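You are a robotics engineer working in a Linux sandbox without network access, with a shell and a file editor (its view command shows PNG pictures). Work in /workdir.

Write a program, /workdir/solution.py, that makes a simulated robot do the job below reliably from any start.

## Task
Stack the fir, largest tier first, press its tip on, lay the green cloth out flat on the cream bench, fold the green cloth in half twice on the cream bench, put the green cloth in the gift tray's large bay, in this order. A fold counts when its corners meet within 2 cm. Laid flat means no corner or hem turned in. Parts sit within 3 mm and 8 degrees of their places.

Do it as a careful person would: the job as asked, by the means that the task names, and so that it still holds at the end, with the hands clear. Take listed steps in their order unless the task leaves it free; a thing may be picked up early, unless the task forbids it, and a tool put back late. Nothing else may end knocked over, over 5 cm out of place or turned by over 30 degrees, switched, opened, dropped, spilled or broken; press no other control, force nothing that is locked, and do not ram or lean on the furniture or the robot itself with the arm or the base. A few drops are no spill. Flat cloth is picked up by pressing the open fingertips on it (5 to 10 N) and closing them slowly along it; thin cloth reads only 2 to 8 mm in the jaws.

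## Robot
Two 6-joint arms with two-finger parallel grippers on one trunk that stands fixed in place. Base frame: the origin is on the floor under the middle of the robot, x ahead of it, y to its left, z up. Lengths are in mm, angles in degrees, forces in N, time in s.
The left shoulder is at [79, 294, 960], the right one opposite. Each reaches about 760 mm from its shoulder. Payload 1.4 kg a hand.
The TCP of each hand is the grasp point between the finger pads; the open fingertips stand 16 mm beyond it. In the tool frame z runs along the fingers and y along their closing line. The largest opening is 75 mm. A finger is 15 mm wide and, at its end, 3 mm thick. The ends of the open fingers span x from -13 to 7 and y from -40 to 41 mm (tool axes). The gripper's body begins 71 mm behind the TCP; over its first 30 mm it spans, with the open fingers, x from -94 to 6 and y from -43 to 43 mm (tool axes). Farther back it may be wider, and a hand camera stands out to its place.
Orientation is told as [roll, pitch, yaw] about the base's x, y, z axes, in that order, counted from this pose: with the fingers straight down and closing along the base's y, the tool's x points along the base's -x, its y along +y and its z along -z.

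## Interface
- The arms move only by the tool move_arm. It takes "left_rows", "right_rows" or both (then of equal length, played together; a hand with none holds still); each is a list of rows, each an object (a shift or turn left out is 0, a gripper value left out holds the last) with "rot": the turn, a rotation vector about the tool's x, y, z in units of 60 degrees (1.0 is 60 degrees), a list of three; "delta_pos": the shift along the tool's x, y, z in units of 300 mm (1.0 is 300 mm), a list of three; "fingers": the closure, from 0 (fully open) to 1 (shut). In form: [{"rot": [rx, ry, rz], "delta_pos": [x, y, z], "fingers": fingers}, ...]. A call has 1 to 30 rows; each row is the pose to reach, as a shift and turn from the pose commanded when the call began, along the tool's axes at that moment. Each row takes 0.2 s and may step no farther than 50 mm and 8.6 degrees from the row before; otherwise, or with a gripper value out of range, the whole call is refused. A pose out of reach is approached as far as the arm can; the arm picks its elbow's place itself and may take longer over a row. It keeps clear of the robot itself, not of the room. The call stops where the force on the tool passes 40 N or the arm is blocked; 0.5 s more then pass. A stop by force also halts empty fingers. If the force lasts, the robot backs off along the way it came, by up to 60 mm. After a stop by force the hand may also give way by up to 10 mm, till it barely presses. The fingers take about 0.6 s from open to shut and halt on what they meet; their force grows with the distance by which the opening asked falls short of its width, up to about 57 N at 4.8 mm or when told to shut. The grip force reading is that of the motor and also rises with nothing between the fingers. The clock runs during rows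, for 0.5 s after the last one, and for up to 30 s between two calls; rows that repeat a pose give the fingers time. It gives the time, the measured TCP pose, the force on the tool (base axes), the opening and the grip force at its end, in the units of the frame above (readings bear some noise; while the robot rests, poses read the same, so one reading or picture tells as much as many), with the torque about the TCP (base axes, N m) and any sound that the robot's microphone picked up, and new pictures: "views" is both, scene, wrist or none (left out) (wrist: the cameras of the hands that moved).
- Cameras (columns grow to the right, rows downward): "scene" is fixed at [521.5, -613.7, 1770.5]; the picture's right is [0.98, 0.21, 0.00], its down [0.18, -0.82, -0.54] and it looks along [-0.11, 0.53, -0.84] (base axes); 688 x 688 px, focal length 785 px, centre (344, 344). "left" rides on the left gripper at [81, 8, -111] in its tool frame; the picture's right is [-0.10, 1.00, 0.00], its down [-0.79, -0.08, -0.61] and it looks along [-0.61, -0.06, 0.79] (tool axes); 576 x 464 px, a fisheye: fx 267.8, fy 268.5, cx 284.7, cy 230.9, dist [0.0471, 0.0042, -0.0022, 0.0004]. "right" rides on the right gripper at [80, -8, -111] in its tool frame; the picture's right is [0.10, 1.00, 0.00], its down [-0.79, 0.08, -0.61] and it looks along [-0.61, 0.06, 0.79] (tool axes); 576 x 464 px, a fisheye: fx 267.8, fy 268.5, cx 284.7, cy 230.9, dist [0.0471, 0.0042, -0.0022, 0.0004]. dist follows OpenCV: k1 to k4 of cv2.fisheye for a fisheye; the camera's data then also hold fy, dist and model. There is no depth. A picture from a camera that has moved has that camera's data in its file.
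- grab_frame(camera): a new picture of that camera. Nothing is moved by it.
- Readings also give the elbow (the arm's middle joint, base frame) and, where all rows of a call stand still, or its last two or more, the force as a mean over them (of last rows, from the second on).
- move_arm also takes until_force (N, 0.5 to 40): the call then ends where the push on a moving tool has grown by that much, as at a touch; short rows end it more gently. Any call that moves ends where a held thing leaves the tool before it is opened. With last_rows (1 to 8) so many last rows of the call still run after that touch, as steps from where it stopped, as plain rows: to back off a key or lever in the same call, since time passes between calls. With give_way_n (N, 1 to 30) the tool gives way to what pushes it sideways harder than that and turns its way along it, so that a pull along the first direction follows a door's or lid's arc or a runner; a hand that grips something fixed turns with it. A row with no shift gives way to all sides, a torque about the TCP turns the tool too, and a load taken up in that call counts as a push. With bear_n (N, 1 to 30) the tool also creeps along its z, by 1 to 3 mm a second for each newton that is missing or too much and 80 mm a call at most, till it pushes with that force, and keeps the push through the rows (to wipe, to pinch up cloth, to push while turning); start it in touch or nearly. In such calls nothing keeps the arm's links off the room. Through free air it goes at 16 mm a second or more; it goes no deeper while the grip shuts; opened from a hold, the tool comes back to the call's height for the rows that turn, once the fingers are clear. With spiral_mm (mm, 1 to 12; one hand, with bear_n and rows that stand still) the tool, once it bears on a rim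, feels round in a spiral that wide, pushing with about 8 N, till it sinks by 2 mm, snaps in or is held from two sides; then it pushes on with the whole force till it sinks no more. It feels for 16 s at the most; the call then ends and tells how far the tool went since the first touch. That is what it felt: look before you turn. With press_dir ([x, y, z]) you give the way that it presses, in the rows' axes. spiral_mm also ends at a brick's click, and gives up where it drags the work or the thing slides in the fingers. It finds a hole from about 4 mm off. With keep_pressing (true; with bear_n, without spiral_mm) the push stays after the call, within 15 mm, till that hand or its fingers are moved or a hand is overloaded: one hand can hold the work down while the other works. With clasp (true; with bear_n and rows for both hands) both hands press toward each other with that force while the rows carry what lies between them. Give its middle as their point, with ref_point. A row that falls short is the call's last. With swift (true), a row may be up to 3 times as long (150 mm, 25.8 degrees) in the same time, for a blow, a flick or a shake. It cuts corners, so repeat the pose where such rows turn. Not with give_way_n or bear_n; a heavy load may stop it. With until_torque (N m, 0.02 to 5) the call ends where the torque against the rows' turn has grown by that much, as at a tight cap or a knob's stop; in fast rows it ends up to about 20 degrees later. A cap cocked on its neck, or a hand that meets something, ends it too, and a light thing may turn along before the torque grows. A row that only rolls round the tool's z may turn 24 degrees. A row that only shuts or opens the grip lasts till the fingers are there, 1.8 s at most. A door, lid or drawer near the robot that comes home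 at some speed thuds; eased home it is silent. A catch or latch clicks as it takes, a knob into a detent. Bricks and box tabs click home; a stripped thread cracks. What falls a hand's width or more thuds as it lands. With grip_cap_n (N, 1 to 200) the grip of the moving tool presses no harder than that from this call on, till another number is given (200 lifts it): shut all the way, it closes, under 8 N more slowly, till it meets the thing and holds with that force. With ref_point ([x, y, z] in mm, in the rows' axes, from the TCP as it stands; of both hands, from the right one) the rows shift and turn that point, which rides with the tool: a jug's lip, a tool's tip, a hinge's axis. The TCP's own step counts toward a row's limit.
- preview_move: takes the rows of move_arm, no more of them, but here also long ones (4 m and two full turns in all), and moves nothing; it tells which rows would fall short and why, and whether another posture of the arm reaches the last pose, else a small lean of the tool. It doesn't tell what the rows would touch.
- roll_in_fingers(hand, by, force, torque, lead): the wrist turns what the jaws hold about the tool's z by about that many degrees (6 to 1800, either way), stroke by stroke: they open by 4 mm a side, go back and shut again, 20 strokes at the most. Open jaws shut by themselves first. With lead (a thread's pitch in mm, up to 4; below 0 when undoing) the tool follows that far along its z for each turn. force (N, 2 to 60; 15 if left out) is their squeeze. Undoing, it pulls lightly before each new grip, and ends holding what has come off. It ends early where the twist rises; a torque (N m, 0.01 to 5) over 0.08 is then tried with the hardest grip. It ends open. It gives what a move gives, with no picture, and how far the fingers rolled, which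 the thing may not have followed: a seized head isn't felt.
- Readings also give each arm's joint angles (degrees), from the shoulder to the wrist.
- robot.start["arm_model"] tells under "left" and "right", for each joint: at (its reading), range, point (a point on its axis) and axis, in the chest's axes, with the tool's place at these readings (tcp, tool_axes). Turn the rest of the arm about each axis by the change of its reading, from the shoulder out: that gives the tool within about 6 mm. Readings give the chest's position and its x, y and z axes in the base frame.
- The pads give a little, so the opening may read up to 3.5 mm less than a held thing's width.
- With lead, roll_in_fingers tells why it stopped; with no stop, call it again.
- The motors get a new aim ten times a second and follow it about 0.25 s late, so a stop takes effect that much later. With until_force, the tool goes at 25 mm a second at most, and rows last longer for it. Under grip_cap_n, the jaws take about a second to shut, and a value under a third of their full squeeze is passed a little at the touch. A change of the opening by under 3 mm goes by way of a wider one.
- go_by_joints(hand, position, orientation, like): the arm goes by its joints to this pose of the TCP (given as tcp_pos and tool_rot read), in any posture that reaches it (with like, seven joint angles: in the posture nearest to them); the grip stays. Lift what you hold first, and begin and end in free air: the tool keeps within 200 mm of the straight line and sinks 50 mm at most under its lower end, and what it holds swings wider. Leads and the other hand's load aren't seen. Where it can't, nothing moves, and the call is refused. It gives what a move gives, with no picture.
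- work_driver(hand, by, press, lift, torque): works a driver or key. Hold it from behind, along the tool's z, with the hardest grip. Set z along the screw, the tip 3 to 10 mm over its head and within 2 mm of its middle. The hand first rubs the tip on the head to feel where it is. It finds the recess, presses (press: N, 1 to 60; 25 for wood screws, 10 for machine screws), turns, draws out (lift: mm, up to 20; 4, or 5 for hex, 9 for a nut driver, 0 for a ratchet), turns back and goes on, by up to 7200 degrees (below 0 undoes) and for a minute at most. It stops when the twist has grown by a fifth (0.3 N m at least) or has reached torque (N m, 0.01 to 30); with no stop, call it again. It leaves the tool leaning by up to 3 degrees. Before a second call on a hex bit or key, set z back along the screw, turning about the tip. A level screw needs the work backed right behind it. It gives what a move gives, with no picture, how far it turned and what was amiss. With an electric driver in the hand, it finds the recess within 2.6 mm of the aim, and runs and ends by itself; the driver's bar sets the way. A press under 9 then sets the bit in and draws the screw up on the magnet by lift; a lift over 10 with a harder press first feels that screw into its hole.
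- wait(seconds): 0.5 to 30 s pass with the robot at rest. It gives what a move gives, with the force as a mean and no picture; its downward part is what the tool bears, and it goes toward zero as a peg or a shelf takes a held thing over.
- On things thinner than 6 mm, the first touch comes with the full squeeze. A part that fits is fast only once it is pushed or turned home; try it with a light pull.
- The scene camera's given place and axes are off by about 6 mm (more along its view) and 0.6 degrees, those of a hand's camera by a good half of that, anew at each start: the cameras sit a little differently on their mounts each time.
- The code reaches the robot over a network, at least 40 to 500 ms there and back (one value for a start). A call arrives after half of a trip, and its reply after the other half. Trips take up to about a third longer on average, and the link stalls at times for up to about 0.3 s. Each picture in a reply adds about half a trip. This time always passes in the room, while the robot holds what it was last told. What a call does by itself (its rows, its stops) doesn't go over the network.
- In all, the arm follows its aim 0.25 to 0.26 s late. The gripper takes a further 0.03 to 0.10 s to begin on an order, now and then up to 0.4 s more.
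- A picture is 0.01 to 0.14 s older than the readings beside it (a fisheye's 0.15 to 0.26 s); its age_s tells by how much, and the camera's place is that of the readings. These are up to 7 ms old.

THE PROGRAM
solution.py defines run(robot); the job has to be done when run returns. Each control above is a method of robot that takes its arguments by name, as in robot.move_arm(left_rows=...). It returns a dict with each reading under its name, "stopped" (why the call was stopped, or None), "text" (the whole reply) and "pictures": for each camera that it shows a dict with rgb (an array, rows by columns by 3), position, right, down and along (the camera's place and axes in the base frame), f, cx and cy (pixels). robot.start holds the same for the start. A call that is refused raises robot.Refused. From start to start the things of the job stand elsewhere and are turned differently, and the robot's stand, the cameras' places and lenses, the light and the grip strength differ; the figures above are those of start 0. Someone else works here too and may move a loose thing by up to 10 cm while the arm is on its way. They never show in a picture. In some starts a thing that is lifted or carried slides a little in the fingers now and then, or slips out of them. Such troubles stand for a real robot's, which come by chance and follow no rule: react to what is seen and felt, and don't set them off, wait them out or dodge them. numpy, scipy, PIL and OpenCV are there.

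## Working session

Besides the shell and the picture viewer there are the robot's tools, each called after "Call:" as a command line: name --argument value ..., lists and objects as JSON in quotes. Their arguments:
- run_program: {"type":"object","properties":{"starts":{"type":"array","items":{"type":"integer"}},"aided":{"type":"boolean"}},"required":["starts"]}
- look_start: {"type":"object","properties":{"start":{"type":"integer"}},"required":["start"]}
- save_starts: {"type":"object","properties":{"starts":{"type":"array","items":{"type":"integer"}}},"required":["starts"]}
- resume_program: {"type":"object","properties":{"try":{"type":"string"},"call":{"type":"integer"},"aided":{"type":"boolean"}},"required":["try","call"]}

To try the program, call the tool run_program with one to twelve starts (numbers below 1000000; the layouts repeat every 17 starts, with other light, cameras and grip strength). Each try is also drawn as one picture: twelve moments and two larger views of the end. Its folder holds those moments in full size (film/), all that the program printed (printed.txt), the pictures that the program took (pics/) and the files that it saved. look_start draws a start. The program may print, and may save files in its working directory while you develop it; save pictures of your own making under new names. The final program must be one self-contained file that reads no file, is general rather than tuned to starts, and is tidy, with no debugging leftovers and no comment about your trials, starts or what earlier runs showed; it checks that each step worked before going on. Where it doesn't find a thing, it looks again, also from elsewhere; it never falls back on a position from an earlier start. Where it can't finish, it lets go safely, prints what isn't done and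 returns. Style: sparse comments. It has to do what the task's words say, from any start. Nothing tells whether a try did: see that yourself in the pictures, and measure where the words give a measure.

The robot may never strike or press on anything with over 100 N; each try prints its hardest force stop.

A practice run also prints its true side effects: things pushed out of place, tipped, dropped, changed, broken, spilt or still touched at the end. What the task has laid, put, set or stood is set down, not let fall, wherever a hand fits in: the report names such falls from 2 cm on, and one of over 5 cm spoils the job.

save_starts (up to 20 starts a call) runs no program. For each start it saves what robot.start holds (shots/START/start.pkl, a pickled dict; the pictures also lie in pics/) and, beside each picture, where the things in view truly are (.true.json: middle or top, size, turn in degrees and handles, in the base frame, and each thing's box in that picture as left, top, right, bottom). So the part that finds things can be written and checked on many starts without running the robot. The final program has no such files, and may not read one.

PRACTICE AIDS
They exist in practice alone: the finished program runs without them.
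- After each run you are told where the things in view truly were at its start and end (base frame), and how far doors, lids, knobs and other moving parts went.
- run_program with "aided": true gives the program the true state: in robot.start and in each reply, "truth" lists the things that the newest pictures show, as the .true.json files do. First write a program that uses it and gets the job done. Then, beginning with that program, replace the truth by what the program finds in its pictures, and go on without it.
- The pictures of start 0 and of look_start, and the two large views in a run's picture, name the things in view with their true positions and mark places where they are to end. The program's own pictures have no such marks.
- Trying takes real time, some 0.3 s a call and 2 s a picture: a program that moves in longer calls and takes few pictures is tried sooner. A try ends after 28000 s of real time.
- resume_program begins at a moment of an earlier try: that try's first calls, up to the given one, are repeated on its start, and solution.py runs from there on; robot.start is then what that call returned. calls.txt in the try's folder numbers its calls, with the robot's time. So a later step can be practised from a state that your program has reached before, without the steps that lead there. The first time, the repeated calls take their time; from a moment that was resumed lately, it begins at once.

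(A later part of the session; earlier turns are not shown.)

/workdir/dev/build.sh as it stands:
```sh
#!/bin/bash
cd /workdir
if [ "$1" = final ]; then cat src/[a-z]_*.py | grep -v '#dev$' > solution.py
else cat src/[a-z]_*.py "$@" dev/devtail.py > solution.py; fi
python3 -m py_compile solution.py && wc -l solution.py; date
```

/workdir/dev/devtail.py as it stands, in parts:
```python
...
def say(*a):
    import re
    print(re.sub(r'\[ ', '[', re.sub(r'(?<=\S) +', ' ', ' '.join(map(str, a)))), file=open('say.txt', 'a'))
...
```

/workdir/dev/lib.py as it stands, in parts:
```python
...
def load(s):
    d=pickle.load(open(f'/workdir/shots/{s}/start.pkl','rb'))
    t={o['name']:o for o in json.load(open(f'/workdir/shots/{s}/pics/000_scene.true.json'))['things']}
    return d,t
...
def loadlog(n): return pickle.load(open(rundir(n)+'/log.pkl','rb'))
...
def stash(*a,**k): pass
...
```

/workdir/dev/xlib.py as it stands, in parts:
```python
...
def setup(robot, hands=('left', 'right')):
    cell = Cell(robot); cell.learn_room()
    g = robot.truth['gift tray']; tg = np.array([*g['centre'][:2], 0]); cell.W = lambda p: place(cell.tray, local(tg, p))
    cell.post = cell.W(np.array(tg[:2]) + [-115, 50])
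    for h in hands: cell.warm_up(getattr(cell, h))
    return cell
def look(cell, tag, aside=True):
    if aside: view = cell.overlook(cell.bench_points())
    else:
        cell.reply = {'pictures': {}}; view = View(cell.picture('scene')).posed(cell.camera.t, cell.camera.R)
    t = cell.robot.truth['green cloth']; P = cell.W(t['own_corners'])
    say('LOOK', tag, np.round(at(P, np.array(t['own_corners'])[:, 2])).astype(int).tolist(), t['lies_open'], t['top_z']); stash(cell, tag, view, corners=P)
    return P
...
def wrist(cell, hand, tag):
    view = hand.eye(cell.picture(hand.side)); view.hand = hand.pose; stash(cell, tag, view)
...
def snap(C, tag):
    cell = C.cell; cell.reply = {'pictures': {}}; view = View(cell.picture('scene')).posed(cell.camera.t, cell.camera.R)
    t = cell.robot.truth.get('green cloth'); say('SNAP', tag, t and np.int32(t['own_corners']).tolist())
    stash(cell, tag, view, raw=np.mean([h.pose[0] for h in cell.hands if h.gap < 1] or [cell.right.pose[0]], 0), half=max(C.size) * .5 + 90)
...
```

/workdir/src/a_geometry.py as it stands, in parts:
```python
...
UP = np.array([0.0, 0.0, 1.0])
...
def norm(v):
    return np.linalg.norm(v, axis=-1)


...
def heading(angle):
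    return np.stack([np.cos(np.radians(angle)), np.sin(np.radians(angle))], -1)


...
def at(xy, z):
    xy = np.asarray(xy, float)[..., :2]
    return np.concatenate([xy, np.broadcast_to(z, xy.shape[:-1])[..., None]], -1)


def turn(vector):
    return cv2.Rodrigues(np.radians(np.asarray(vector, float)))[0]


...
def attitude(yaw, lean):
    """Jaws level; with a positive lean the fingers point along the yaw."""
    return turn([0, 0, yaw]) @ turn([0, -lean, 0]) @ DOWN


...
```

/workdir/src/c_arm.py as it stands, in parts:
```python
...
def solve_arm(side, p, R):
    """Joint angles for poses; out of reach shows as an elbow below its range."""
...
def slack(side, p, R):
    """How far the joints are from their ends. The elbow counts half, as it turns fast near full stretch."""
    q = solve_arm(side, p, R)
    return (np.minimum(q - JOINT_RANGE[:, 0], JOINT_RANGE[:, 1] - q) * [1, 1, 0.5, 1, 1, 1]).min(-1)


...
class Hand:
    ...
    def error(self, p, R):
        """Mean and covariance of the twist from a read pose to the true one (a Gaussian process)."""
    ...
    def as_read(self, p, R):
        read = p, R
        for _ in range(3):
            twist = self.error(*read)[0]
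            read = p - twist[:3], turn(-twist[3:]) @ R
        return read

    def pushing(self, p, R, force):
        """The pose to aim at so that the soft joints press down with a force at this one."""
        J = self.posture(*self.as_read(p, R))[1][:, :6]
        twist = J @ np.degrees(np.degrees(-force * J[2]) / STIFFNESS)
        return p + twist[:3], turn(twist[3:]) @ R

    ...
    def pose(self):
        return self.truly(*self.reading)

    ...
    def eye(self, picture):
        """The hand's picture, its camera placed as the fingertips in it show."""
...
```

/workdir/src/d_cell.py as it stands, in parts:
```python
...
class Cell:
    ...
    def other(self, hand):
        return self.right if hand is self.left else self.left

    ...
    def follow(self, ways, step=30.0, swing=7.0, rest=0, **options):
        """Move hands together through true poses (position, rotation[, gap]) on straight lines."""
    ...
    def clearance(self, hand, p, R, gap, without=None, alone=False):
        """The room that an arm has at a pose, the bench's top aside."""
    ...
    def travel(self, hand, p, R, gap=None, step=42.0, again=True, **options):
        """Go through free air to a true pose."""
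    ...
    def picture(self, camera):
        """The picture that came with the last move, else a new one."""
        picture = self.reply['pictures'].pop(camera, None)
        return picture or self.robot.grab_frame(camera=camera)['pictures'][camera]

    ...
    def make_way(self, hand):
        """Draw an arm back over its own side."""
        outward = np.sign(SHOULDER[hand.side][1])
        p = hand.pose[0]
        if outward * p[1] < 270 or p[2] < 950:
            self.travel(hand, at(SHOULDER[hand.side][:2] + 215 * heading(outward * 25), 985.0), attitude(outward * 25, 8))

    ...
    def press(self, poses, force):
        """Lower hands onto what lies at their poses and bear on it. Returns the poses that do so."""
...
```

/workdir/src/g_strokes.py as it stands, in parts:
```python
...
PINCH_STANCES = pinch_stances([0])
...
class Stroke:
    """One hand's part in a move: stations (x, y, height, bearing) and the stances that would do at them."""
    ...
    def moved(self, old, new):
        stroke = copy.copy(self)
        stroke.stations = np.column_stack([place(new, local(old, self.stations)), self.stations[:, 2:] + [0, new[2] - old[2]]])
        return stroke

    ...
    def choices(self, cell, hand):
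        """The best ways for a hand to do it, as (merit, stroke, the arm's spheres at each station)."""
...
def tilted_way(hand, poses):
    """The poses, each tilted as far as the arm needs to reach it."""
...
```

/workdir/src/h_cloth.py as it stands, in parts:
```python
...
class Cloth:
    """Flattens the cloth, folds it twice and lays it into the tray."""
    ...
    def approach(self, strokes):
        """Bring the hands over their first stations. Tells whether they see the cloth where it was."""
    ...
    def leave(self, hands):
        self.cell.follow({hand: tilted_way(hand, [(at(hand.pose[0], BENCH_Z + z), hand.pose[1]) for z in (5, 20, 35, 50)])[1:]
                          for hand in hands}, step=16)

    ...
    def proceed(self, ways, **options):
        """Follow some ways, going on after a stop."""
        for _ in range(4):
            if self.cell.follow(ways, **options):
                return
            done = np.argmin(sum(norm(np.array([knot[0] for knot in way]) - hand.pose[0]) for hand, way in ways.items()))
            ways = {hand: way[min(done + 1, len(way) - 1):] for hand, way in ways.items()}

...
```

View /workdir/dev/a.jpg

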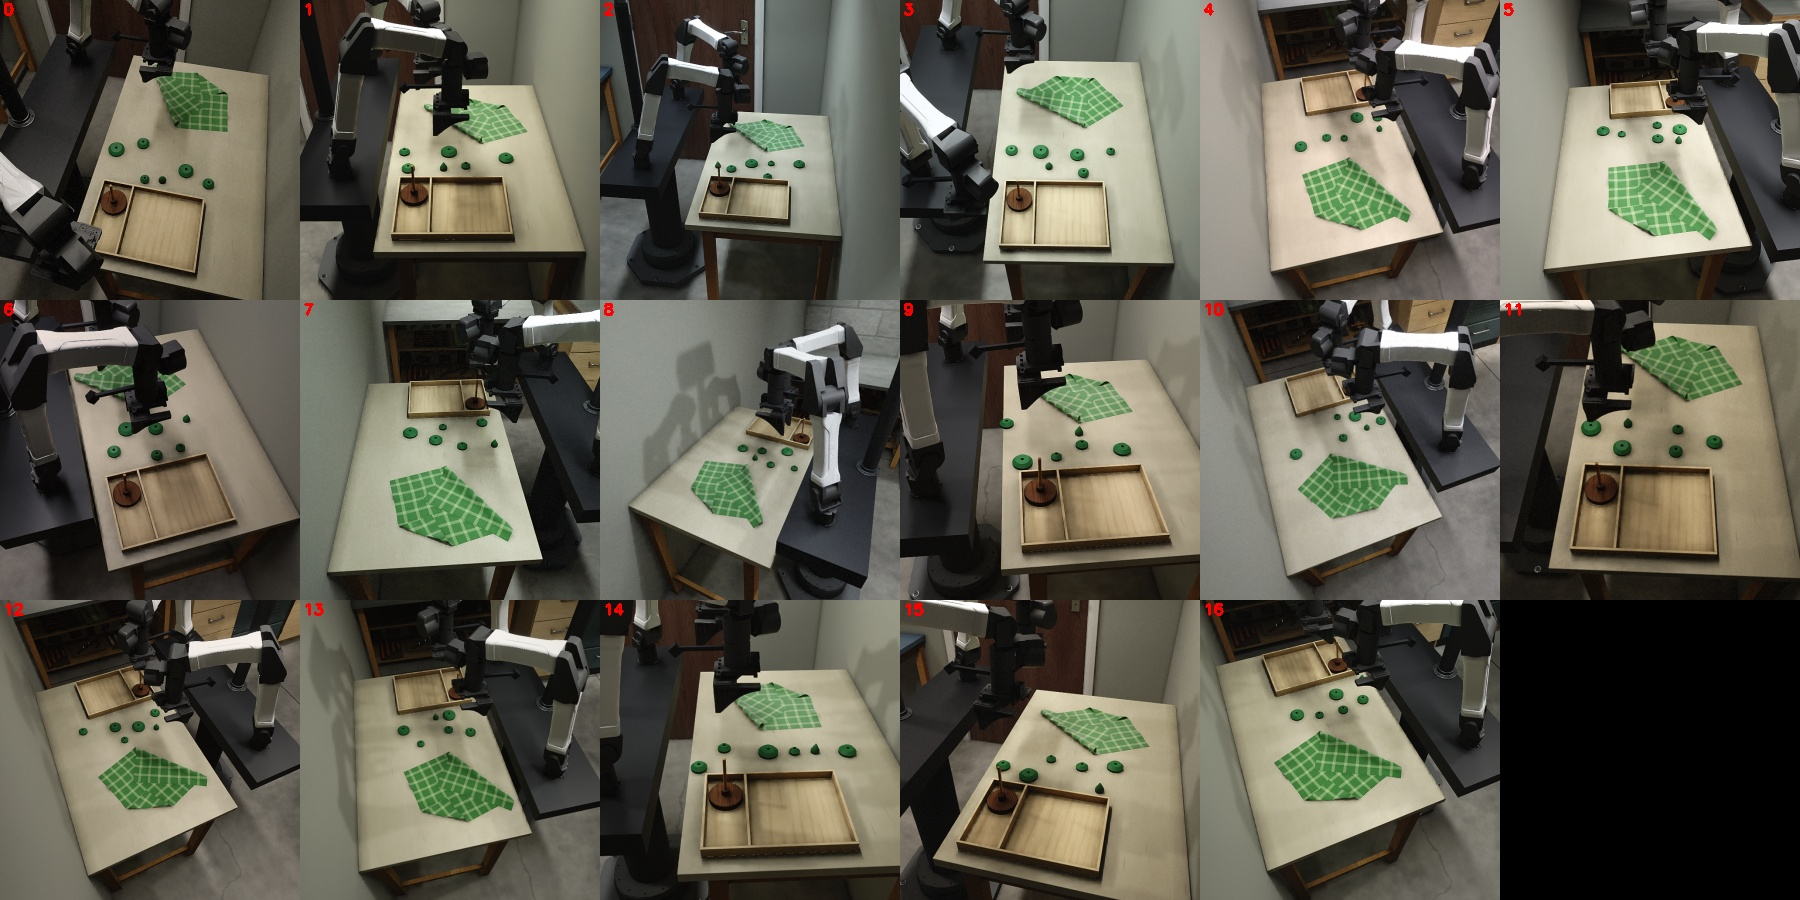

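```bash
cd /workdir; cat src/a_geometry.py; sed -n 1,95p src/b_vision.py; grep -h "LOOK\|room" runs/015_start5/say.txt | tail -4; tail -3 runs/015_start5/calls.txt | cut -c1-150; grep -h "TRUE" runs/016_start90/say.txt runs/016_start22/say.txt | grep " 0.5\| 0.4"
```

```text
"""Stack the fir, then flatten and fold the cloth and pack it into the gift tray.

Lengths are in mm and angles in degrees. A hand's pose is the point between
its fingertips and its rotation matrix.
"""
import copy
import itertools

import cv2
import numpy as np
from scipy.ndimage import gaussian_filter1d, map_coordinates
from scipy.optimize import linear_sum_assignment
from scipy.spatial.distance import cdist
from scipy.spatial.transform import Rotation

BENCH_Z = 740.0
BENCH_SIZE = np.array([580.0, 900.0])
TRAY_SIZE = np.array([336.0, 236.0])
TRAY_RIM_Z = BENCH_Z + 30
TRAY_FLOOR_Z = BENCH_Z + 5
BAY_CENTRE = np.array([50.0, 0.0])
BAY_SIZE = 224.0

UP = np.array([0.0, 0.0, 1.0])
DOWN = np.diag([-1.0, 1.0, -1.0])


class Failed(Exception):
    """A step that could not be done."""


# ---------------------------------------------------------------- geometry

def norm(v):
    return np.linalg.norm(v, axis=-1)


def unit(v):
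    v = np.asarray(v, float)
    return v / np.maximum(norm(v), 1e-9)[..., None]


def dot(a, b):
    return (a * b).sum(-1)


def perp(v):
    return np.stack([-v[..., 1], v[..., 0]], -1)


def bearing(v):
    v = np.asarray(v)
    return np.degrees(np.arctan2(v[..., 1], v[..., 0]))


def heading(angle):
    return np.stack([np.cos(np.radians(angle)), np.sin(np.radians(angle))], -1)


def wrap(angle, period=360):
    return (angle + period / 2) % period - period / 2


def at(xy, z):
    xy = np.asarray(xy, float)[..., :2]
    return np.concatenate([xy, np.broadcast_to(z, xy.shape[:-1])[..., None]], -1)


def turn(vector):
    return cv2.Rodrigues(np.radians(np.asarray(vector, float)))[0]


def turn_of(R):
    return Rotation.from_matrix(R).as_rotvec(degrees=True)


def attitude(yaw, lean):
    """Jaws level; with a positive lean the fingers point along the yaw."""
    return turn([0, 0, yaw]) @ turn([0, -lean, 0]) @ DOWN


def place(frame, points):
    """Points given in a planar frame (x, y, yaw), in the room."""
    points, u = np.asarray(points, float), heading(frame[2])
    return np.asarray(frame[:2]) + points[..., :1] * u + points[..., 1:2] * perp(u)


def local(frame, points):
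    d, u = np.asarray(points, float)[..., :2] - frame[:2], heading(frame[2])
    return np.stack([d @ u, d @ perp(u)], -1)


def ahead(frame, distance):
    return np.array([*place(frame, [distance, 0]), frame[2]])


def box(size):
    return np.array([[-1, -1], [1, -1], [1, 1], [-1, 1]]) * np.asarray(size) / 2


def along(a, b, step, margin=0.0):
    a, b = np.asarray(a, float), np.asarray(b, float)
    length = norm(b - a)
    return a + np.linspace(margin, length - margin, max(2, int(length / step)))[:, None] * unit(b - a)


def sides(polygon, step, margin):
    """Points on a counter-clockwise polygon, with their inward normals."""
    points, inward = [], []
    for a, b in zip(polygon, np.roll(polygon, -1, 0)):
        points.append(along(a, b, step, margin))
        inward.append(np.tile(perp(unit(b - a)), (len(points[-1]), 1)))
    return np.vstack(points), np.vstack(inward)


# ------------------------------------------------------------------ vision

class View:
    """A picture with its camera."""

    def __init__(self, picture):
        self.rgb = np.asarray(picture['rgb'], np.float32)
        self.t = np.array(picture['position'], float)
        self.R = np.array([picture[k] for k in ('right', 'down', 'along')], float).T
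        self.f = np.array([picture['f'], picture.get('fy', picture['f'])])
        self.c = np.array([picture['cx'], picture['cy']])
        self.lens = picture.get('dist') if picture.get('model') == 'fisheye' else None
        soft = cv2.GaussianBlur(self.rgb, (0, 0), 0.7)
        self.red, self.grey = 2 * soft[..., 0] - soft[..., 1], soft.mean(2)
        tint = (soft[..., 1] + 1) / (soft[..., 0] + 1)
        pale = (self.grey >= np.percentile(self.grey, 70)) & (np.abs(tint - 0.98) < 0.09)
        balanced = soft[..., 0] * (np.median(tint[pale]) if pale.any() else 1)
        self.green = (soft[..., 1] - balanced) / (soft[..., 1] + balanced + 20)
        self.blind = np.ones(self.grey.shape, bool)
        self.blind[2:-2, 2:-2] = False
        if self.lens is not None:
            v, u = np.indices(self.grey.shape)
            self.blind |= np.hypot(u - self.c[0], v - self.c[1]) > 1.07 * self.f[0]

    def posed(self, t, R):
        view = copy.copy(self)
        view.t, view.R = t, R
        return view

    def moved(self, twist, pivot):
        R = turn(twist[3:6])
        return self.posed(pivot + twist[:3] + R @ (self.t - pivot), R @ self.R)

    def bend(self, angle):
        return angle * (1 + sum(k * angle ** (2 * i + 2) for i, k in enumerate(self.lens)))

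    def project(self, points):
        q = (np.asarray(points, float) - self.t) @ self.R
        if self.lens is None:
            return self.c + self.f * q[..., :2] / np.maximum(q[..., 2:], 1)
        angle = np.minimum(np.arctan2(norm(q[..., :2]), q[..., 2]), 1.6)
        return self.c + self.f * unit(q[..., :2]) * self.bend(angle)[..., None]

    def rays(self, pixels):
        q = (np.asarray(pixels, float) - self.c) / self.f
        if self.lens is not None:
            angles = np.linspace(0, 1.5, 300)
            q = unit(q) * np.tan(np.interp(norm(q), self.bend(angles), angles))[..., None]
        return unit(at(q, 1.0)) @ self.R.T

    def cast(self, pixels, z):
        rays = self.rays(pixels)
        return (self.t + rays * ((z - self.t[2]) / np.minimum(rays[..., 2:], -1e-3)))[..., :2]

    def sample(self, image, points):
        return pick(image, self.project(points))

    def normals(self, points, inward):
        """Picture normals of level edges, toward the side that inward names."""
        pixels = self.project(points)
        n = perp(unit(self.project(points + at(perp(inward), 0.0)) - pixels))
        return n * np.sign(((self.project(points + at(inward, 0.0)) - pixels) * n).sum(1))[:, None]


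def pick(image, pixels):
    where = [pixels[..., 1], pixels[..., 0]]
    if image.dtype == bool:
        return map_coordinates(image.view(np.uint8), where, order=0, mode='nearest') > 0
    return map_coordinates(image, where, order=1, mode='nearest')


def grid(low, high, step):
    return np.stack(np.meshgrid(*(np.arange(a, b, step) for a, b in zip(low, high)), indexing='ij'), -1)


def scan_edges(image, blind, pixels, normals, reach, contrast):
    """Rising edges along each normal: their offsets and their weights from 0 to 1."""
    s = np.arange(-np.ceil(reach) - 2, np.ceil(reach) + 2.1, 0.5)
    line = pixels[:, None] + s[:, None] * normals[:, None]
    profile = sum(pick(image, line + k * perp(normals)[:, None]) for k in (-1, 0, 1)) / 3
    hidden = pick(blind, line)
    rise = profile[:, 4:] - profile[:, :-4]
    a, b, c = rise[:, :-2], rise[:, 1:-1], rise[:, 2:]
    peak = (b >= a) & (b > c) & (b > contrast / 3) & ~hidden[:, :-6] & ~hidden[:, 6:]
    offsets = s[3:-3] + 0.25 * np.clip((a - c) / np.minimum(a - 2 * b + c, -1e-9), -1, 1)
    return offsets, peak * np.minimum(b / contrast, 1)


def fit_edges(image, blind, draw, cov, contrast, noise=1.0):
    """Fit a model's outline to a picture, starting from zero parameters with covariance cov.

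    draw(x) gives the outline's pixels and its normals toward the brighter side.
    Returns x, the information that the picture gave, and which points were matched.
    """
    def linearise(x):
room [453. -96.1 0.1] [379.2 -392.3 0.1]
61 147.9 s move_arm
62 151.1 s move_arm
63 151.2 s grab_frame
TRUE [[544, 264, 741], [550, -22, 741], [554, -26, 741], [543, 270, 742]] 0.51 759.0
TRUE [[546, 268, 741], [548, -27, 741], [553, -30, 743], [537, 262, 758]] 0.5 760.0
```

```bash
cd /workdir/dev; tail -12 ../runs/015_start5/say.txt | cut -c1-200 | grep -v "^  \."; python3 - <<'E'
from lib import *
def bite(yaw,tau,spin): return attitude(yaw,tau)@turn([0,0,spin])
for spin in (90,-90):
  for edge in (355,505):
    print('spin',spin,'edge',edge)
    for x in (300,350,400,450,500,550):
        print(x,[int(slack('left',np.array([x,edge+6,742.]),bite(-90,t,spin))) for t in (50,60,70,80)],'end',[int(slack('left',np.array([x,edge-240,748.]),bite(-90,t,spin))) for t in (-20,-35,-45,-55)], solve_arm('left',np.array([x,edge+6,742.]),bite(-90,70,spin)))
print(bite(-90,70,90))
print(sorted((round(load(s)[1]['cream bench']['top'][0]),round(load(s)[1]['cream bench']['top'][1]),s) for s in range(17)))
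E
```

```text
SHEET [425.5 116.6 92.5] [4, 2, 1, -1] [302. 184. 303. 185.] area 1.059
TRUE [[510, 274, 741], [524, -25, 741], [526, -27, 741], [512, 273, 741]] 0.52 760.0
FOLD [-2. 1.] [-2. 2.]
cpu 7.755287201
spin 90 edge 355
300 [-8, 0, 7, -3] end [-12, -5, 0, 0] [  49.9   66.8  101.6   76.2  127.3 -106.1]
350 [-14, -5, 4, -9] end [-19, -10, -4, -3] [  43.4   69.8   91.3   81.   133.1 -109.9]
400 [-19, -10, -1, -17] end [-24, -15, -9, -10] [  38.1   74.2   78.4   86.9  137.7 -113.5]
450 [-23, -14, -9, -30] end [-28, -20, -13, -29] [  33.9   81.1   61.    94.8  141.3 -117. ]
500 [-27, -18, -25, -44] end [-32, -24, -20, -28] [  30.4   95.3   28.8  110.1  144.1 -120.2]
550 [-31, -21, -31, -44] end [-35, -27, -25, -36] [  27.5  101.5  -15.   116.5  146.4 -123.3]
spin 90 edge 505
300 [1, -11, -27, -50] end [-38, -24, -16, -7] [ 62.9  88.8  46.8 112.2 115.4 -99.9]
350 [-2, -18, -43, -51] end [-43, -31, -22, -13] [  57.2  104.1   12.2  128.7  120.6 -102.4]
400 [-9, -35, -43, -51] end [-46, -36, -27, -18] [  52.3  103.2   -9.4  128.3  125.1 -104.8]
450 [-26, -34, -42, -51] end [-49, -39, -32, -23] [  47.9  102.3  -34.8  127.8  129.1 -107.2]
500 [-25, -34, -45, -56] end [-51, -42, -35, -26] [  44.   101.5  -64.   127.1  132.5 -109.5]
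550 [-38, -50, -61, -72] end [-52, -45, -38, -30] [  40.6  100.7  -96.9  126.3  135.5 -111.7]
spin -90 edge 355
300 [25, 13, 0, -15] end [32, 18, 5, -8] [ 39.3  73.   81.8  85.3 136.7  67.3]
350 [20, 7, -7, -26] end [30, 12, -1, -19] [ 34.8  79.1  65.8  92.6 140.5  63.8]
400 [14, 0, -19, -44] end [22, 4, -19, -28] [ 31.2  90.   40.4 104.5 143.5  60.5]
450 [4, -21, -31, -44] end [10, -13, -21, -32] [ 28.2 101.8  -7.  116.9 145.9  57.4]
500 [-14, -23, -34, -46] end [-14, -28, -38, -49] [ 25.6 100.7 -41.9 115.5 147.9  54.5]
550 [-32, -42, -53, -66] end [-33, -46, -57, -68] [ 23.5  99.7 -80.5 114.1 149.5  51.8]
spin -90 edge 505
300 [-7, -28, -43, -51] end [19, 23, 27, 24] [ 53.4 103.4  -3.9 128.4 124.1  75.7]
350 [-22, -34, -42, -51] end [26, 30, 30, 19] [ 48.9 102.6 -28.4 127.9 128.2  73.4]
400 [-25, -33, -42, -52] end [33, 31, 24, 13] [ 44.9 101.7 -56.6 127.3 131.7  71. ]
450 [-34, -46, -57, -68] end [26, 22, 16, 3] [ 41.4 100.9 -88.7 126.5 134.8  68.8]
500 [-51, -63, -75, -87] end [14, 8, -1, -13] [  38.3  100.1 -124.4  125.7  137.5   66.6]
550 [-70, -82, -95, -107] end [-11, -18, -24, -31] [  35.6   99.4 -163.8  124.8  139.8   64.5]
[[ 1.   0.   0. ]
 [ 0.  -0.3 -0.9]
 [-0.   0.9 -0.3]]
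[(457, -95, 5), (457, -95, 6), (457, -45, 1), (457, -45, 4), (457, -45, 16), (457, 5, 8), (457, 5, 13), (457, 55, 10), (507, 5, 9), (507, 5, 11), (507, 5, 12), (507, 5, 14), (507, 55, 0), (557, -95, 3), (557, -45, 2), (557, 55, 7), (557, 55, 15)]
```

```bash
cd /workdir/dev; cat > x5.py <<'E'
def truth(C):
    cell = C.cell; t = cell.robot.truth['green cloth']; return cell.W(t['own_corners'])
def aim_at(cell, hand, target, dist=230):
    best = -1e9, None
    for az in range(0, 360, 15):
        for lean in range(30, 90, 10):
            R = attitude(az, lean); d = R @ [-0.61, 0, 0.79]; p = target - dist * d - R @ [81, 0, -127]
            if p[2] < 790: continue
            m = min(slack(hand.side, *hand.as_read(p, R)), 6) + min(cell.clearance(hand, p, R, 75), 40) * .5 + 0.1 * lean
            if m > best[0]: best = m, p, R
    cell.travel(hand, best[1], best[2], 75)
def spy(C, hand, tag, target):
    cell = C.cell; cell.reply = {'pictures': {}}; v = hand.eye(cell.picture(hand.side)); v = v.moved(hand.error(*hand.reading)[0], hand.reading[0]); v.hand = hand.pose
    stash(cell, tag, v, raw=(np.array(target) - [0, 0, 370]) * [1, 1, 2], half=120)
def line(knots, n=25): return np.vstack([np.linspace(a, b, int(norm(np.subtract(b, a)) / n) + 2)[1:] for a, b in zip(knots, knots[1:])])
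def edge_pinch(C, hand, hem, trail, gap, out, force):
    cell = C.cell; u = at(heading(trail), 0.)
    s = Stroke([[*hem + (gap / 2 - out) * heading(trail), 1, trail]], gap, PINCH_STANCES)
    s = max(s.choices(cell, hand), key=lambda c: c[0])[1]
    C.approach([s]); other = cell.other(hand); target = at(hem + 20 * heading(trail), 750.); aim_at(cell, other, target)
    p, R = cell.press({hand: s.pose(0)}, force)[hand]
    for ts in ((.12, .25, .37, .5), (.62, .75, .87, 1)):
        cell.follow({hand: [(*hand.pushing(p + t * X['drift'] * gap / 2 * u, R, force), gap * (1 - t)) for t in ts]}, rest=1)
        wrist(cell, hand, 'pinch')
    spy(C, other, 'spy', target); say('PINCH', [hand.width]); cell.make_way(other)
    return s.pose(0)[0] + X['drift'] * gap / 2 * u, R
def experiment(robot):
    cell = setup(robot); C = Cloth(cell); C.size = np.array([290., 180]); S = C.look(np.array([425, 116, 92.]))
    hand = cell.right; c = S.corners; hem = (c[0] + c[3]) / 2 + X['off'] * heading(0); trail = S.frame[2]; u = at(heading(trail), 0.)
    p, R = edge_pinch(C, hand, hem, trail, X['gap'], X['out'], X['force'])
    L = 290 - X['gap'] + X['out']; b = p + [-30, 0, 0]
    C.proceed({hand: tilted_way(hand, [(q, R) for q in line([p, p + 30 * UP, b + 60 * u + (L + 25) * UP])])}, step=24, rest=2); snap(C, 'hang')
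    C.proceed({hand: tilted_way(hand, [(q, R) for q in line([b + 60 * u + (L + 25) * UP, b - 25 * u + (L + 15) * UP, b + 15 * u + (L - 15) * UP, b + 145 * u + (L - 140) * UP])])}, step=16, rest=2); snap(C, 'half')
    C.proceed({hand: tilted_way(hand, [(q, R) for q in line([b + 145 * u + (L - 140) * UP, b + 70 * u + 65 * UP, b + 15 * u + 12 * UP])])}, step=12, rest=2); snap(C, 'laid')
    C.proceed({hand: [(b + 15 * u + 12 * UP, R, 40)]}, rest=2); C.leave([hand])
    C.size = np.array([180., 145]); S = C.look(np.array([*(b + 72 * u)[:2], trail - 90]))
    c = S.corners; k = np.argsort(c[:, 1])[:2]; hem = c[k].mean(0) + X['off'] * heading(0)
    p, R = edge_pinch(C, hand, hem, trail, X['gap'] + 15, X['out'], X['force']); L = 100
    C.proceed({hand: tilted_way(hand, [(q, R) for q in line([p, p + 30 * UP, p + 120 * u + (L + 60) * UP])])}, step=24, rest=2); snap(C, 'hang')
    C.proceed({hand: tilted_way(hand, [(q, R) for q in line([p + 120 * u + (L + 60) * UP, p + 100 * u + L * UP, p + 10 * UP])])}, step=16, rest=2)
    C.proceed({hand: [(p + 12 * UP, R, 50)]}, rest=2); C.leave([hand]); C.look(S.frame)
E
echo "X = dict(gap=56, out=10, force=16, drift=0, off=0)" > xv.py; ./build.sh dev/xlib.py dev/x5.py dev/xv.py
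```

```text
1857 solution.py
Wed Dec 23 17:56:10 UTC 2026
```

Call:
resume_program --try "015_start5" --call 62 --aided true

```text
start 5: the program ran to its end; ended at 169 s after 11 calls; force stops 0; side effects: none; picture: runs/018_start5/film.png
truly, at the start (base frame, mm): largest fir tier middle [279.0, -166.0, 748.0], turned -103.0 degrees; large fir tier middle [584.0, -195.0, 748.0], turned -146.0 degrees; middle fir tier middle [373.0, -122.0, 748.0], turned 84.0 degrees; small fir tier middle [365.0, -205.0, 748.0], turned 163.0 degrees; smallest fir tier middle [511.0, -167.0, 748.0], turned 164.0 degrees; fir tip middle [296.0, -99.0, 755.0], turned 82.0 degrees; green cloth middle [413.0, 158.0, 742.0], its own corners [[284.0, 326.0, 741.0], [481.0, 115.0, 742.0], [568.0, 4.0, 741.0], [464.0, 179.0, 741.0]], 64% lying open; cream bench top [457.0, -95.0, 740.0], turned -90.0 degrees; gift tray's large bay top [432.0, -390.0, 745.0], turned -90.0 degrees; fir tree foot middle [267.0, -340.0, 809.0], turned -90.0 degrees; gift tray middle [382.0, -390.0, 755.0], turned -90.0 degrees
truly, at the end (base frame, mm): largest fir tier middle [279.0, -166.0, 748.0], turned -103.0 degrees; large fir tier middle [584.0, -195.0, 748.0], turned -146.0 degrees; middle fir tier middle [373.0, -122.0, 748.0], turned 84.0 degrees; small fir tier middle [365.0, -205.0, 748.0], turned 163.0 degrees; smallest fir tier middle [511.0, -167.0, 748.0], turned 164.0 degrees; fir tip middle [296.0, -99.0, 755.0], turned 82.0 degrees; green cloth middle [433.0, 120.0, 742.0], its own corners [[513.0, 276.0, 741.0], [527.0, -23.0, 741.0], [529.0, -25.0, 741.0], [515.0, 275.0, 741.0]], 52% lying open; cream bench top [457.0, -95.0, 740.0], turned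 -90.0 degrees; gift tray's large bay top [432.0, -390.0, 745.0], turned -90.0 degrees; fir tree foot middle [267.0, -340.0, 809.0], turned -90.0 degrees; gift tray middle [382.0, -390.0, 755.0], turned -90.0 degrees
IndexError: tuple index out of range
```

```bash
cd /workdir/dev; ls ../runs | tail -1; grep -h "PINCH\|TRUE\|SNAP\|Error" ../runs/018*/say.txt; python3 film.py 320 5 18
```

```text
018_start5
TRUE [[509, 274, 741], [524, -25, 741], [526, -27, 741], [511, 273, 741]] 0.52 760.0
IndexError: tuple index out of range
```

View /workdir/dev/a.jpg

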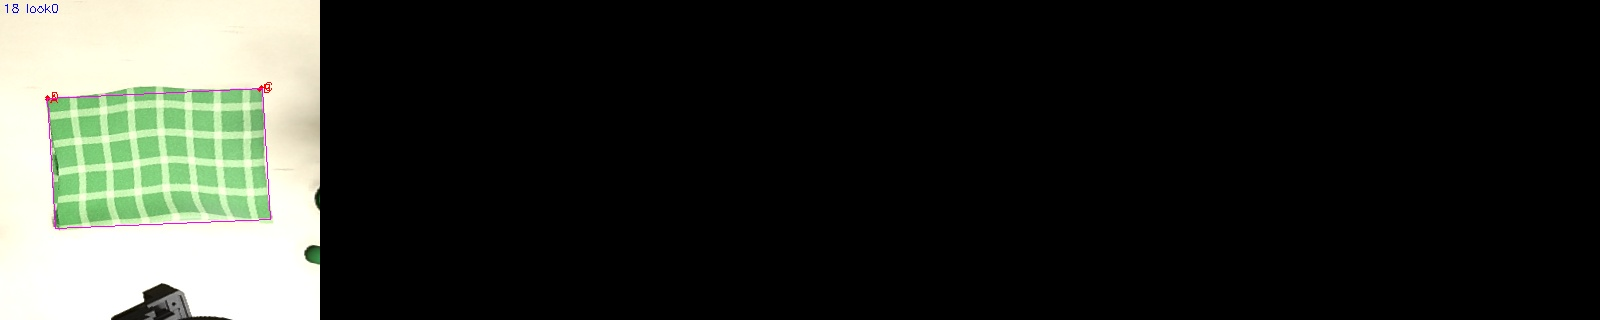

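```bash
cd /workdir/dev; tail -14 ../runs/018*/say.txt | cut -c1-160 | grep -v "\^"; python3 - <<'E'
from lib import *
L=[]
for f in glob.glob('/workdir/runs/01[5-7]_*/say.txt'):
    for l in open(f):
        if l.startswith('TRUE') and float(l.split()[-2])>.97:
            P=np.array(eval(l[5:l.index(']]')+2]))[:,:2]; L.append(norm(P-np.roll(P,-1,0)))
print(np.unique(np.round(L),axis=0))
E
```

```text
    _run(spy)
  File "solution.py", line 1806, in experiment
    p, R = edge_pinch(C, hand, hem, trail, X['gap'], X['out'], X['force'])
  File "solution.py", line 1796, in edge_pinch
    C.approach([s]); other = cell.other(hand); target = at(hem + 20 * heading(trail), 750.); aim_at(cell, other, target)
  File "solution.py", line 1787, in aim_at
    cell.travel(hand, best[1], best[2], 75)
IndexError: tuple index out of range

cpu 3.6826510040000002
[[274. 336. 291. 351.]
 [275. 357. 288. 352.]
 [276. 341. 284. 362.]
 [295. 373. 290. 357.]
 [296. 379. 297. 367.]
 [299. 378. 298. 373.]]
```

```bash
cd /workdir/dev; sed -i 's/for lean in range(30, 90, 10):/for lean in range(0, 50, 10):/; s/d = R @ \[-0.61, 0, 0.79\]/d = R @ [-0.3, 0, 0.95]/; s/if p\[2\] < 790: continue/if p[2] < 780: continue/' x5.py; sed -i 's/np.array(\[290., 180\])/np.array([298., 186])/; s/L = 290 -/L = 298 -/; s/np.array(\[180., 145\])/np.array([186., 149])/' x5.py; ./build.sh dev/xlib.py dev/x5.py dev/xv.py
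```

```text
1857 solution.py
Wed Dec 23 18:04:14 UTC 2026
```

Call:
resume_program --try "015_start5" --call 62 --aided true

```text
start 5: the program ran to its end; ended at 236 s after 53 calls; force stops 0; side effects: none; picture: runs/019_start5/film.png
truly, at the start (base frame, mm): largest fir tier middle [279.0, -166.0, 748.0], turned -103.0 degrees; large fir tier middle [584.0, -195.0, 748.0], turned -146.0 degrees; middle fir tier middle [373.0, -122.0, 748.0], turned 84.0 degrees; small fir tier middle [365.0, -205.0, 748.0], turned 163.0 degrees; smallest fir tier middle [511.0, -167.0, 748.0], turned 164.0 degrees; fir tip middle [296.0, -99.0, 755.0], turned 82.0 degrees; green cloth middle [413.0, 158.0, 742.0], its own corners [[284.0, 326.0, 741.0], [481.0, 115.0, 742.0], [568.0, 4.0, 741.0], [464.0, 179.0, 741.0]], 64% lying open; cream bench top [457.0, -95.0, 740.0], turned -90.0 degrees; gift tray's large bay top [432.0, -390.0, 745.0], turned -90.0 degrees; fir tree foot middle [267.0, -340.0, 809.0], turned -90.0 degrees; gift tray middle [382.0, -390.0, 755.0], turned -90.0 degrees
truly, at the end (base frame, mm): largest fir tier middle [279.0, -166.0, 748.0], turned -103.0 degrees; large fir tier middle [584.0, -195.0, 748.0], turned -146.0 degrees; middle fir tier middle [373.0, -122.0, 748.0], turned 84.0 degrees; small fir tier middle [365.0, -205.0, 748.0], turned 163.0 degrees; smallest fir tier middle [511.0, -167.0, 748.0], turned 164.0 degrees; fir tip middle [296.0, -99.0, 755.0], turned 82.0 degrees; green cloth middle [433.0, 120.0, 742.0], its own corners [[513.0, 276.0, 741.0], [527.0, -23.0, 741.0], [529.0, -25.0, 741.0], [515.0, 275.0, 741.0]], 52% lying open; cream bench top [457.0, -95.0, 740.0], turned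 -90.0 degrees; gift tray's large bay top [432.0, -390.0, 745.0], turned -90.0 degrees; fir tree foot middle [267.0, -340.0, 809.0], turned -90.0 degrees; gift tray middle [382.0, -390.0, 755.0], turned -90.0 degrees
```

```bash
cd /workdir/dev; cat > last.sh <<'E'
#!/bin/bash
cd /workdir/dev; d=$(ls ../runs | tail -1); n=$((10#${d:0:3})); echo $d; grep -h "PINCH\|TRUE\|SNAP\|Error\|Failed\|NOTE" ../runs/$d/say.txt | uniq | cut -c1-170; grep -A30 Traceback ../runs/$d/say.txt | grep -v "\^" | tail -7 | cut -c1-150; python3 film.py ${1:-300} ${2:-6} $n ${3:+-t $3}
E
chmod +x last.sh; ./last.sh 320 5
```

```text
019_start5
TRUE [[509, 274, 741], [524, -25, 741], [526, -27, 741], [511, 273, 741]] 0.52 760.0
PINCH [21.4]
SNAP hang [[513, 276, 741], [527, -23, 741], [529, -25, 741], [515, 275, 741]]
SNAP half [[513, 276, 741], [527, -23, 741], [529, -25, 741], [515, 275, 741]]
SNAP laid [[513, 276, 741], [527, -23, 741], [529, -25, 741], [515, 275, 741]]
TRUE [[509, 274, 741], [524, -25, 741], [526, -27, 741], [511, 273, 741]] 0.52 760.0
PINCH [27.0]
SNAP hang [[513, 276, 741], [527, -23, 741], [529, -25, 741], [515, 275, 741]]
TRUE [[509, 274, 741], [524, -25, 741], [526, -27, 741], [511, 273, 741]] 0.52 760.0
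```

View /workdir/dev/a.jpg

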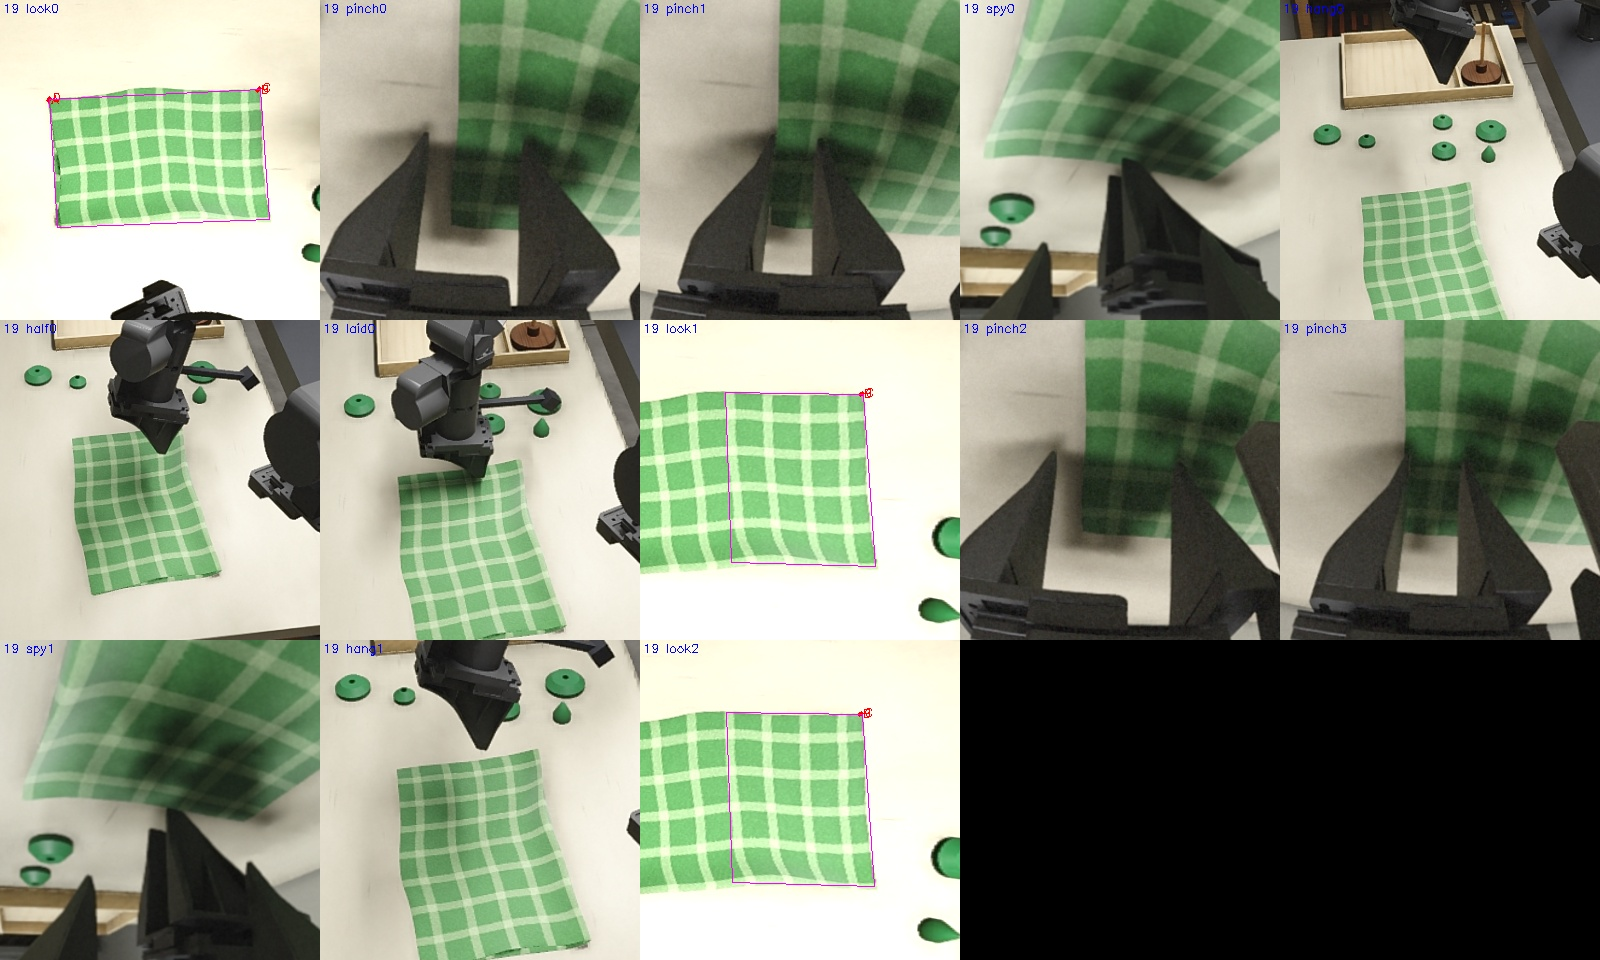

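```bash
cd /workdir/dev; grep -n "^ *\. [0-9]* r\|PINCH\|glance r" ../runs/019*/say.txt | sed -n 8,24p | cut -c1-170; python3 - <<'E'
from lib import *
log=loadlog(19)
for i in range(13,24):
    r=log[i][2]
    if log[i][0]=='move_arm': print(i,r['right_tcp_pos'],r['right_tool_rot'],r['right_grip_width'],r['right_gripper_force'],r['right_ft_torque'])
E
```

```text
21:  . 12 r t 172.7 n 5 [435.5 -17.1 753.4] e [0. 0. 0.] F [0.9 0.9 0.3] w 56.5 {'right hand out of reach, approached as far as the arm can': 'row 3 (row 3: the arm would
22:  . 13 r t 173.5 n 7 [434.1 -17.8 752.2] e [0. 0. 0.] F [1.1 0.6 0.6] w 56.5 {'right hand out of reach, approached as far as the arm can': 'row 1 (row 1: the arm would
23:  . 14 r t 174.3 n 5 [434.9 -17.6 752.4] e [0. 0. 0.] F [-2.2 -1.8 0.7] w 49.5 {'right hand out of reach, approached as far as the arm can': 'row 1 (row 1: the arm wou
24:  . 16 r t 175.7 n 5 [435.1 -17.6 752.3] e [0. 0. 0.] F [-0.3 -0.7 0.7] w 21.4 {'right hand out of reach, approached as far as the arm can': 'row 1 (row 1: the arm wou
25:PINCH [21.4]
27:  . 20 r t 184.3 n 15 [399.1 43.5 1017.9] e [-2.6 0.3 -0.6] F [1.4 1.4 1. ] w 0.0 
29:  . 22 r t 190.9 n 29 [396. 128.6 853.5] e [-2.3 0.5 -0.1] F [-1.7 -2.4 -0.2] w 0.0 
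31:  . 24 r t 195.2 n 18 [402.6 -1.3 752.4] e [-1.1 0.5 -1.2] F [2.3 1.9 -0.9] w 0.0 
33:  . 26 r t 196.8 n 3 [403.4 -0.7 753.7] e [-0.3 1.1 0.2] F [-0.9 -0.6 0. ] w 40.0 
34:  . 27 r t 198.0 n 3 [401.8 -0.5 786.7] e [-1.6 0.3 -3.3] F [-0.6 -0.7 -0.7] w 40.0 
37:  . 29 r t 200.4 n 0 [403.3 -1.2 788.4] e [-0.1 -0.5 -1.6] F [-0.6 -0.8 0.6] w 40.0 
38:  . 30 r t 203.2 n 11 [361.8 -300. 983.2] e [1.9 0. -1.8] F [3. -1.2 1. ] w 40.0 
41:  . 32 r t 206.3 n 11 [433.4 -7.9 781. ] e [-0.3 1.4 -0.5] F [1.8 1.1 -0.2] w 70.9 
42:   glance right 40 / 43 twist [-2. -11.4 -3.1 -1.7 2.4 5.1] x [-0.2 -0.3 -0.5 -0. 0.1 0.1] sd [2.5 2.6 1.1] [1.9 2.1 0.7]
45:  . 34 r t 211.6 n 5 [433.7 -9.5 767.5] e [0. 0. 0.] F [-0.6 -0.5 0.9] w 70.9 {'right hand out of reach, approached as far as the arm can': 'row 2 (row 2: the arm woul
46:  . 35 r t 212.4 n 10 [433.4 -9.6 766.9] e [0. 0. 0.] F [0.2 -1.1 0.8] w 70.9 {'right hand out of reach, approached as far as the arm can': 'row 1 (row 1: the arm woul
47:  . 36 r t 213.2 n 9 [433.3 -9.6 766.9] e [0. 0. 0.] F [0. -1. 1.] w 70.9 {'right hand out of reach, approached as far as the arm can': 'row 1 (row 1: the arm would me
13 [434.5, -6.6, 771.0] [1.4, -7.2, -3.0] 56.5 0.1 [0.03, 0.04, 0.01]
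14 [435.3, -6.4, 771.2] [1.5, -7.2, -3.0] 49.5 0.0 [0.01, 0.0, 0.03]
16 [435.4, -6.4, 771.1] [1.5, -7.3, -3.0] 21.4 0.0 [0.02, -0.01, 0.0]
19 [435.3, -6.5, 770.9] [1.5, -7.3, -3.0] 21.4 0.1 [0.03, -0.04, 0.02]
20 [392.3, 49.1, 1039.4] [15.9, -22.1, -6.6] 0.0 46.5 [-0.02, 0.05, 0.02]
22 [389.6, 138.1, 875.4] [11.7, -18.1, -5.1] 0.0 46.0 [0.0, 0.0, 0.03]
```

```bash
cd /workdir/dev; grep -m1 "would me" ../runs/019*/say.txt | cut -c140-330; sed -i 's/dist=230/dist=310/; s/min(cell.clearance(hand, p, R, 75), 40)/min(cell.clearance(hand, p, R, 75), 30) + min(ball_gap(arm_balls(hand.side, p, R, 75), cell.other(hand).balls), 90)/' x5.py; ./build.sh dev/xlib.py dev/x5.py dev/xv.py
```

```text
'row 3 (row 3: the arm would meet the other arm; short by 4.0 mm and 0.0 degrees)'}
1857 solution.py
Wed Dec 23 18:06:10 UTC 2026
```

Call:
resume_program --try "015_start5" --call 62 --aided true

```text
start 5: the program ran to its end; ended at 244 s after 49 calls; force stops 0; side effects: none; picture: runs/020_start5/film.png
truly, at the start (base frame, mm): largest fir tier middle [279.0, -166.0, 748.0], turned -103.0 degrees; large fir tier middle [584.0, -195.0, 748.0], turned -146.0 degrees; middle fir tier middle [373.0, -122.0, 748.0], turned 84.0 degrees; small fir tier middle [365.0, -205.0, 748.0], turned 163.0 degrees; smallest fir tier middle [511.0, -167.0, 748.0], turned 164.0 degrees; fir tip middle [296.0, -99.0, 755.0], turned 82.0 degrees; green cloth middle [413.0, 158.0, 742.0], its own corners [[284.0, 326.0, 741.0], [481.0, 115.0, 742.0], [568.0, 4.0, 741.0], [464.0, 179.0, 741.0]], 64% lying open; cream bench top [457.0, -95.0, 740.0], turned -90.0 degrees; gift tray's large bay top [432.0, -390.0, 745.0], turned -90.0 degrees; fir tree foot middle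 [267.0, -340.0, 809.0], turned -90.0 degrees; gift tray middle [382.0, -390.0, 755.0], turned -90.0 degrees
truly, at the end (base frame, mm): largest fir tier middle [279.0, -166.0, 748.0], turned -103.0 degrees; large fir tier middle [584.0, -195.0, 748.0], turned -146.0 degrees; middle fir tier middle [373.0, -122.0, 748.0], turned 84.0 degrees; small fir tier middle [365.0, -205.0, 748.0], turned 163.0 degrees; smallest fir tier middle [511.0, -167.0, 748.0], turned 164.0 degrees; fir tip middle [296.0, -99.0, 755.0], turned 82.0 degrees; green cloth middle [392.0, 66.0, 758.0], its own corners [[444.0, 114.0, 741.0], [366.0, 38.0, 742.0], [494.0, 11.0, 741.0], [479.0, 142.0, 742.0]], 20% lying open; cream bench top [457.0, -95.0, 740.0], turned -90.0 degrees; gift tray's large bay top [432.0, -390.0, 745.0], turned -90.0 degrees; fir tree foot middle [267.0, -340.0, 809.0], turned -90.0 degrees; gift tray middle [382.0, -390.0, 755.0], turned -90.0 degrees
```

```bash
/workdir/dev/last.sh 320 5
```

```text
020_start5
TRUE [[509, 274, 741], [524, -25, 741], [526, -27, 741], [511, 273, 741]] 0.52 760.0
PINCH [2.0]
SNAP hang [[487, 124, 741], [309, 14, 776], [446, -8, 1018], [474, 43, 751]]
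SNAP half [[449, 90, 741], [332, -60, 741], [464, 86, 853], [477, -34, 741]]
SNAP laid [[448, 89, 741], [327, -67, 741], [489, 31, 751], [474, -41, 741]]
TRUE [[445, 87, 741], [324, -82, 741], [488, 29, 748], [470, -44, 741]] 0.25 780.0
PINCH [7.9]
SNAP hang [[441, 107, 741], [368, 74, 810], [460, 78, 904], [490, 125, 741]]
TRUE [[441, 112, 741], [363, 36, 742], [491, 9, 741], [476, 140, 742]] 0.2 803.0
```

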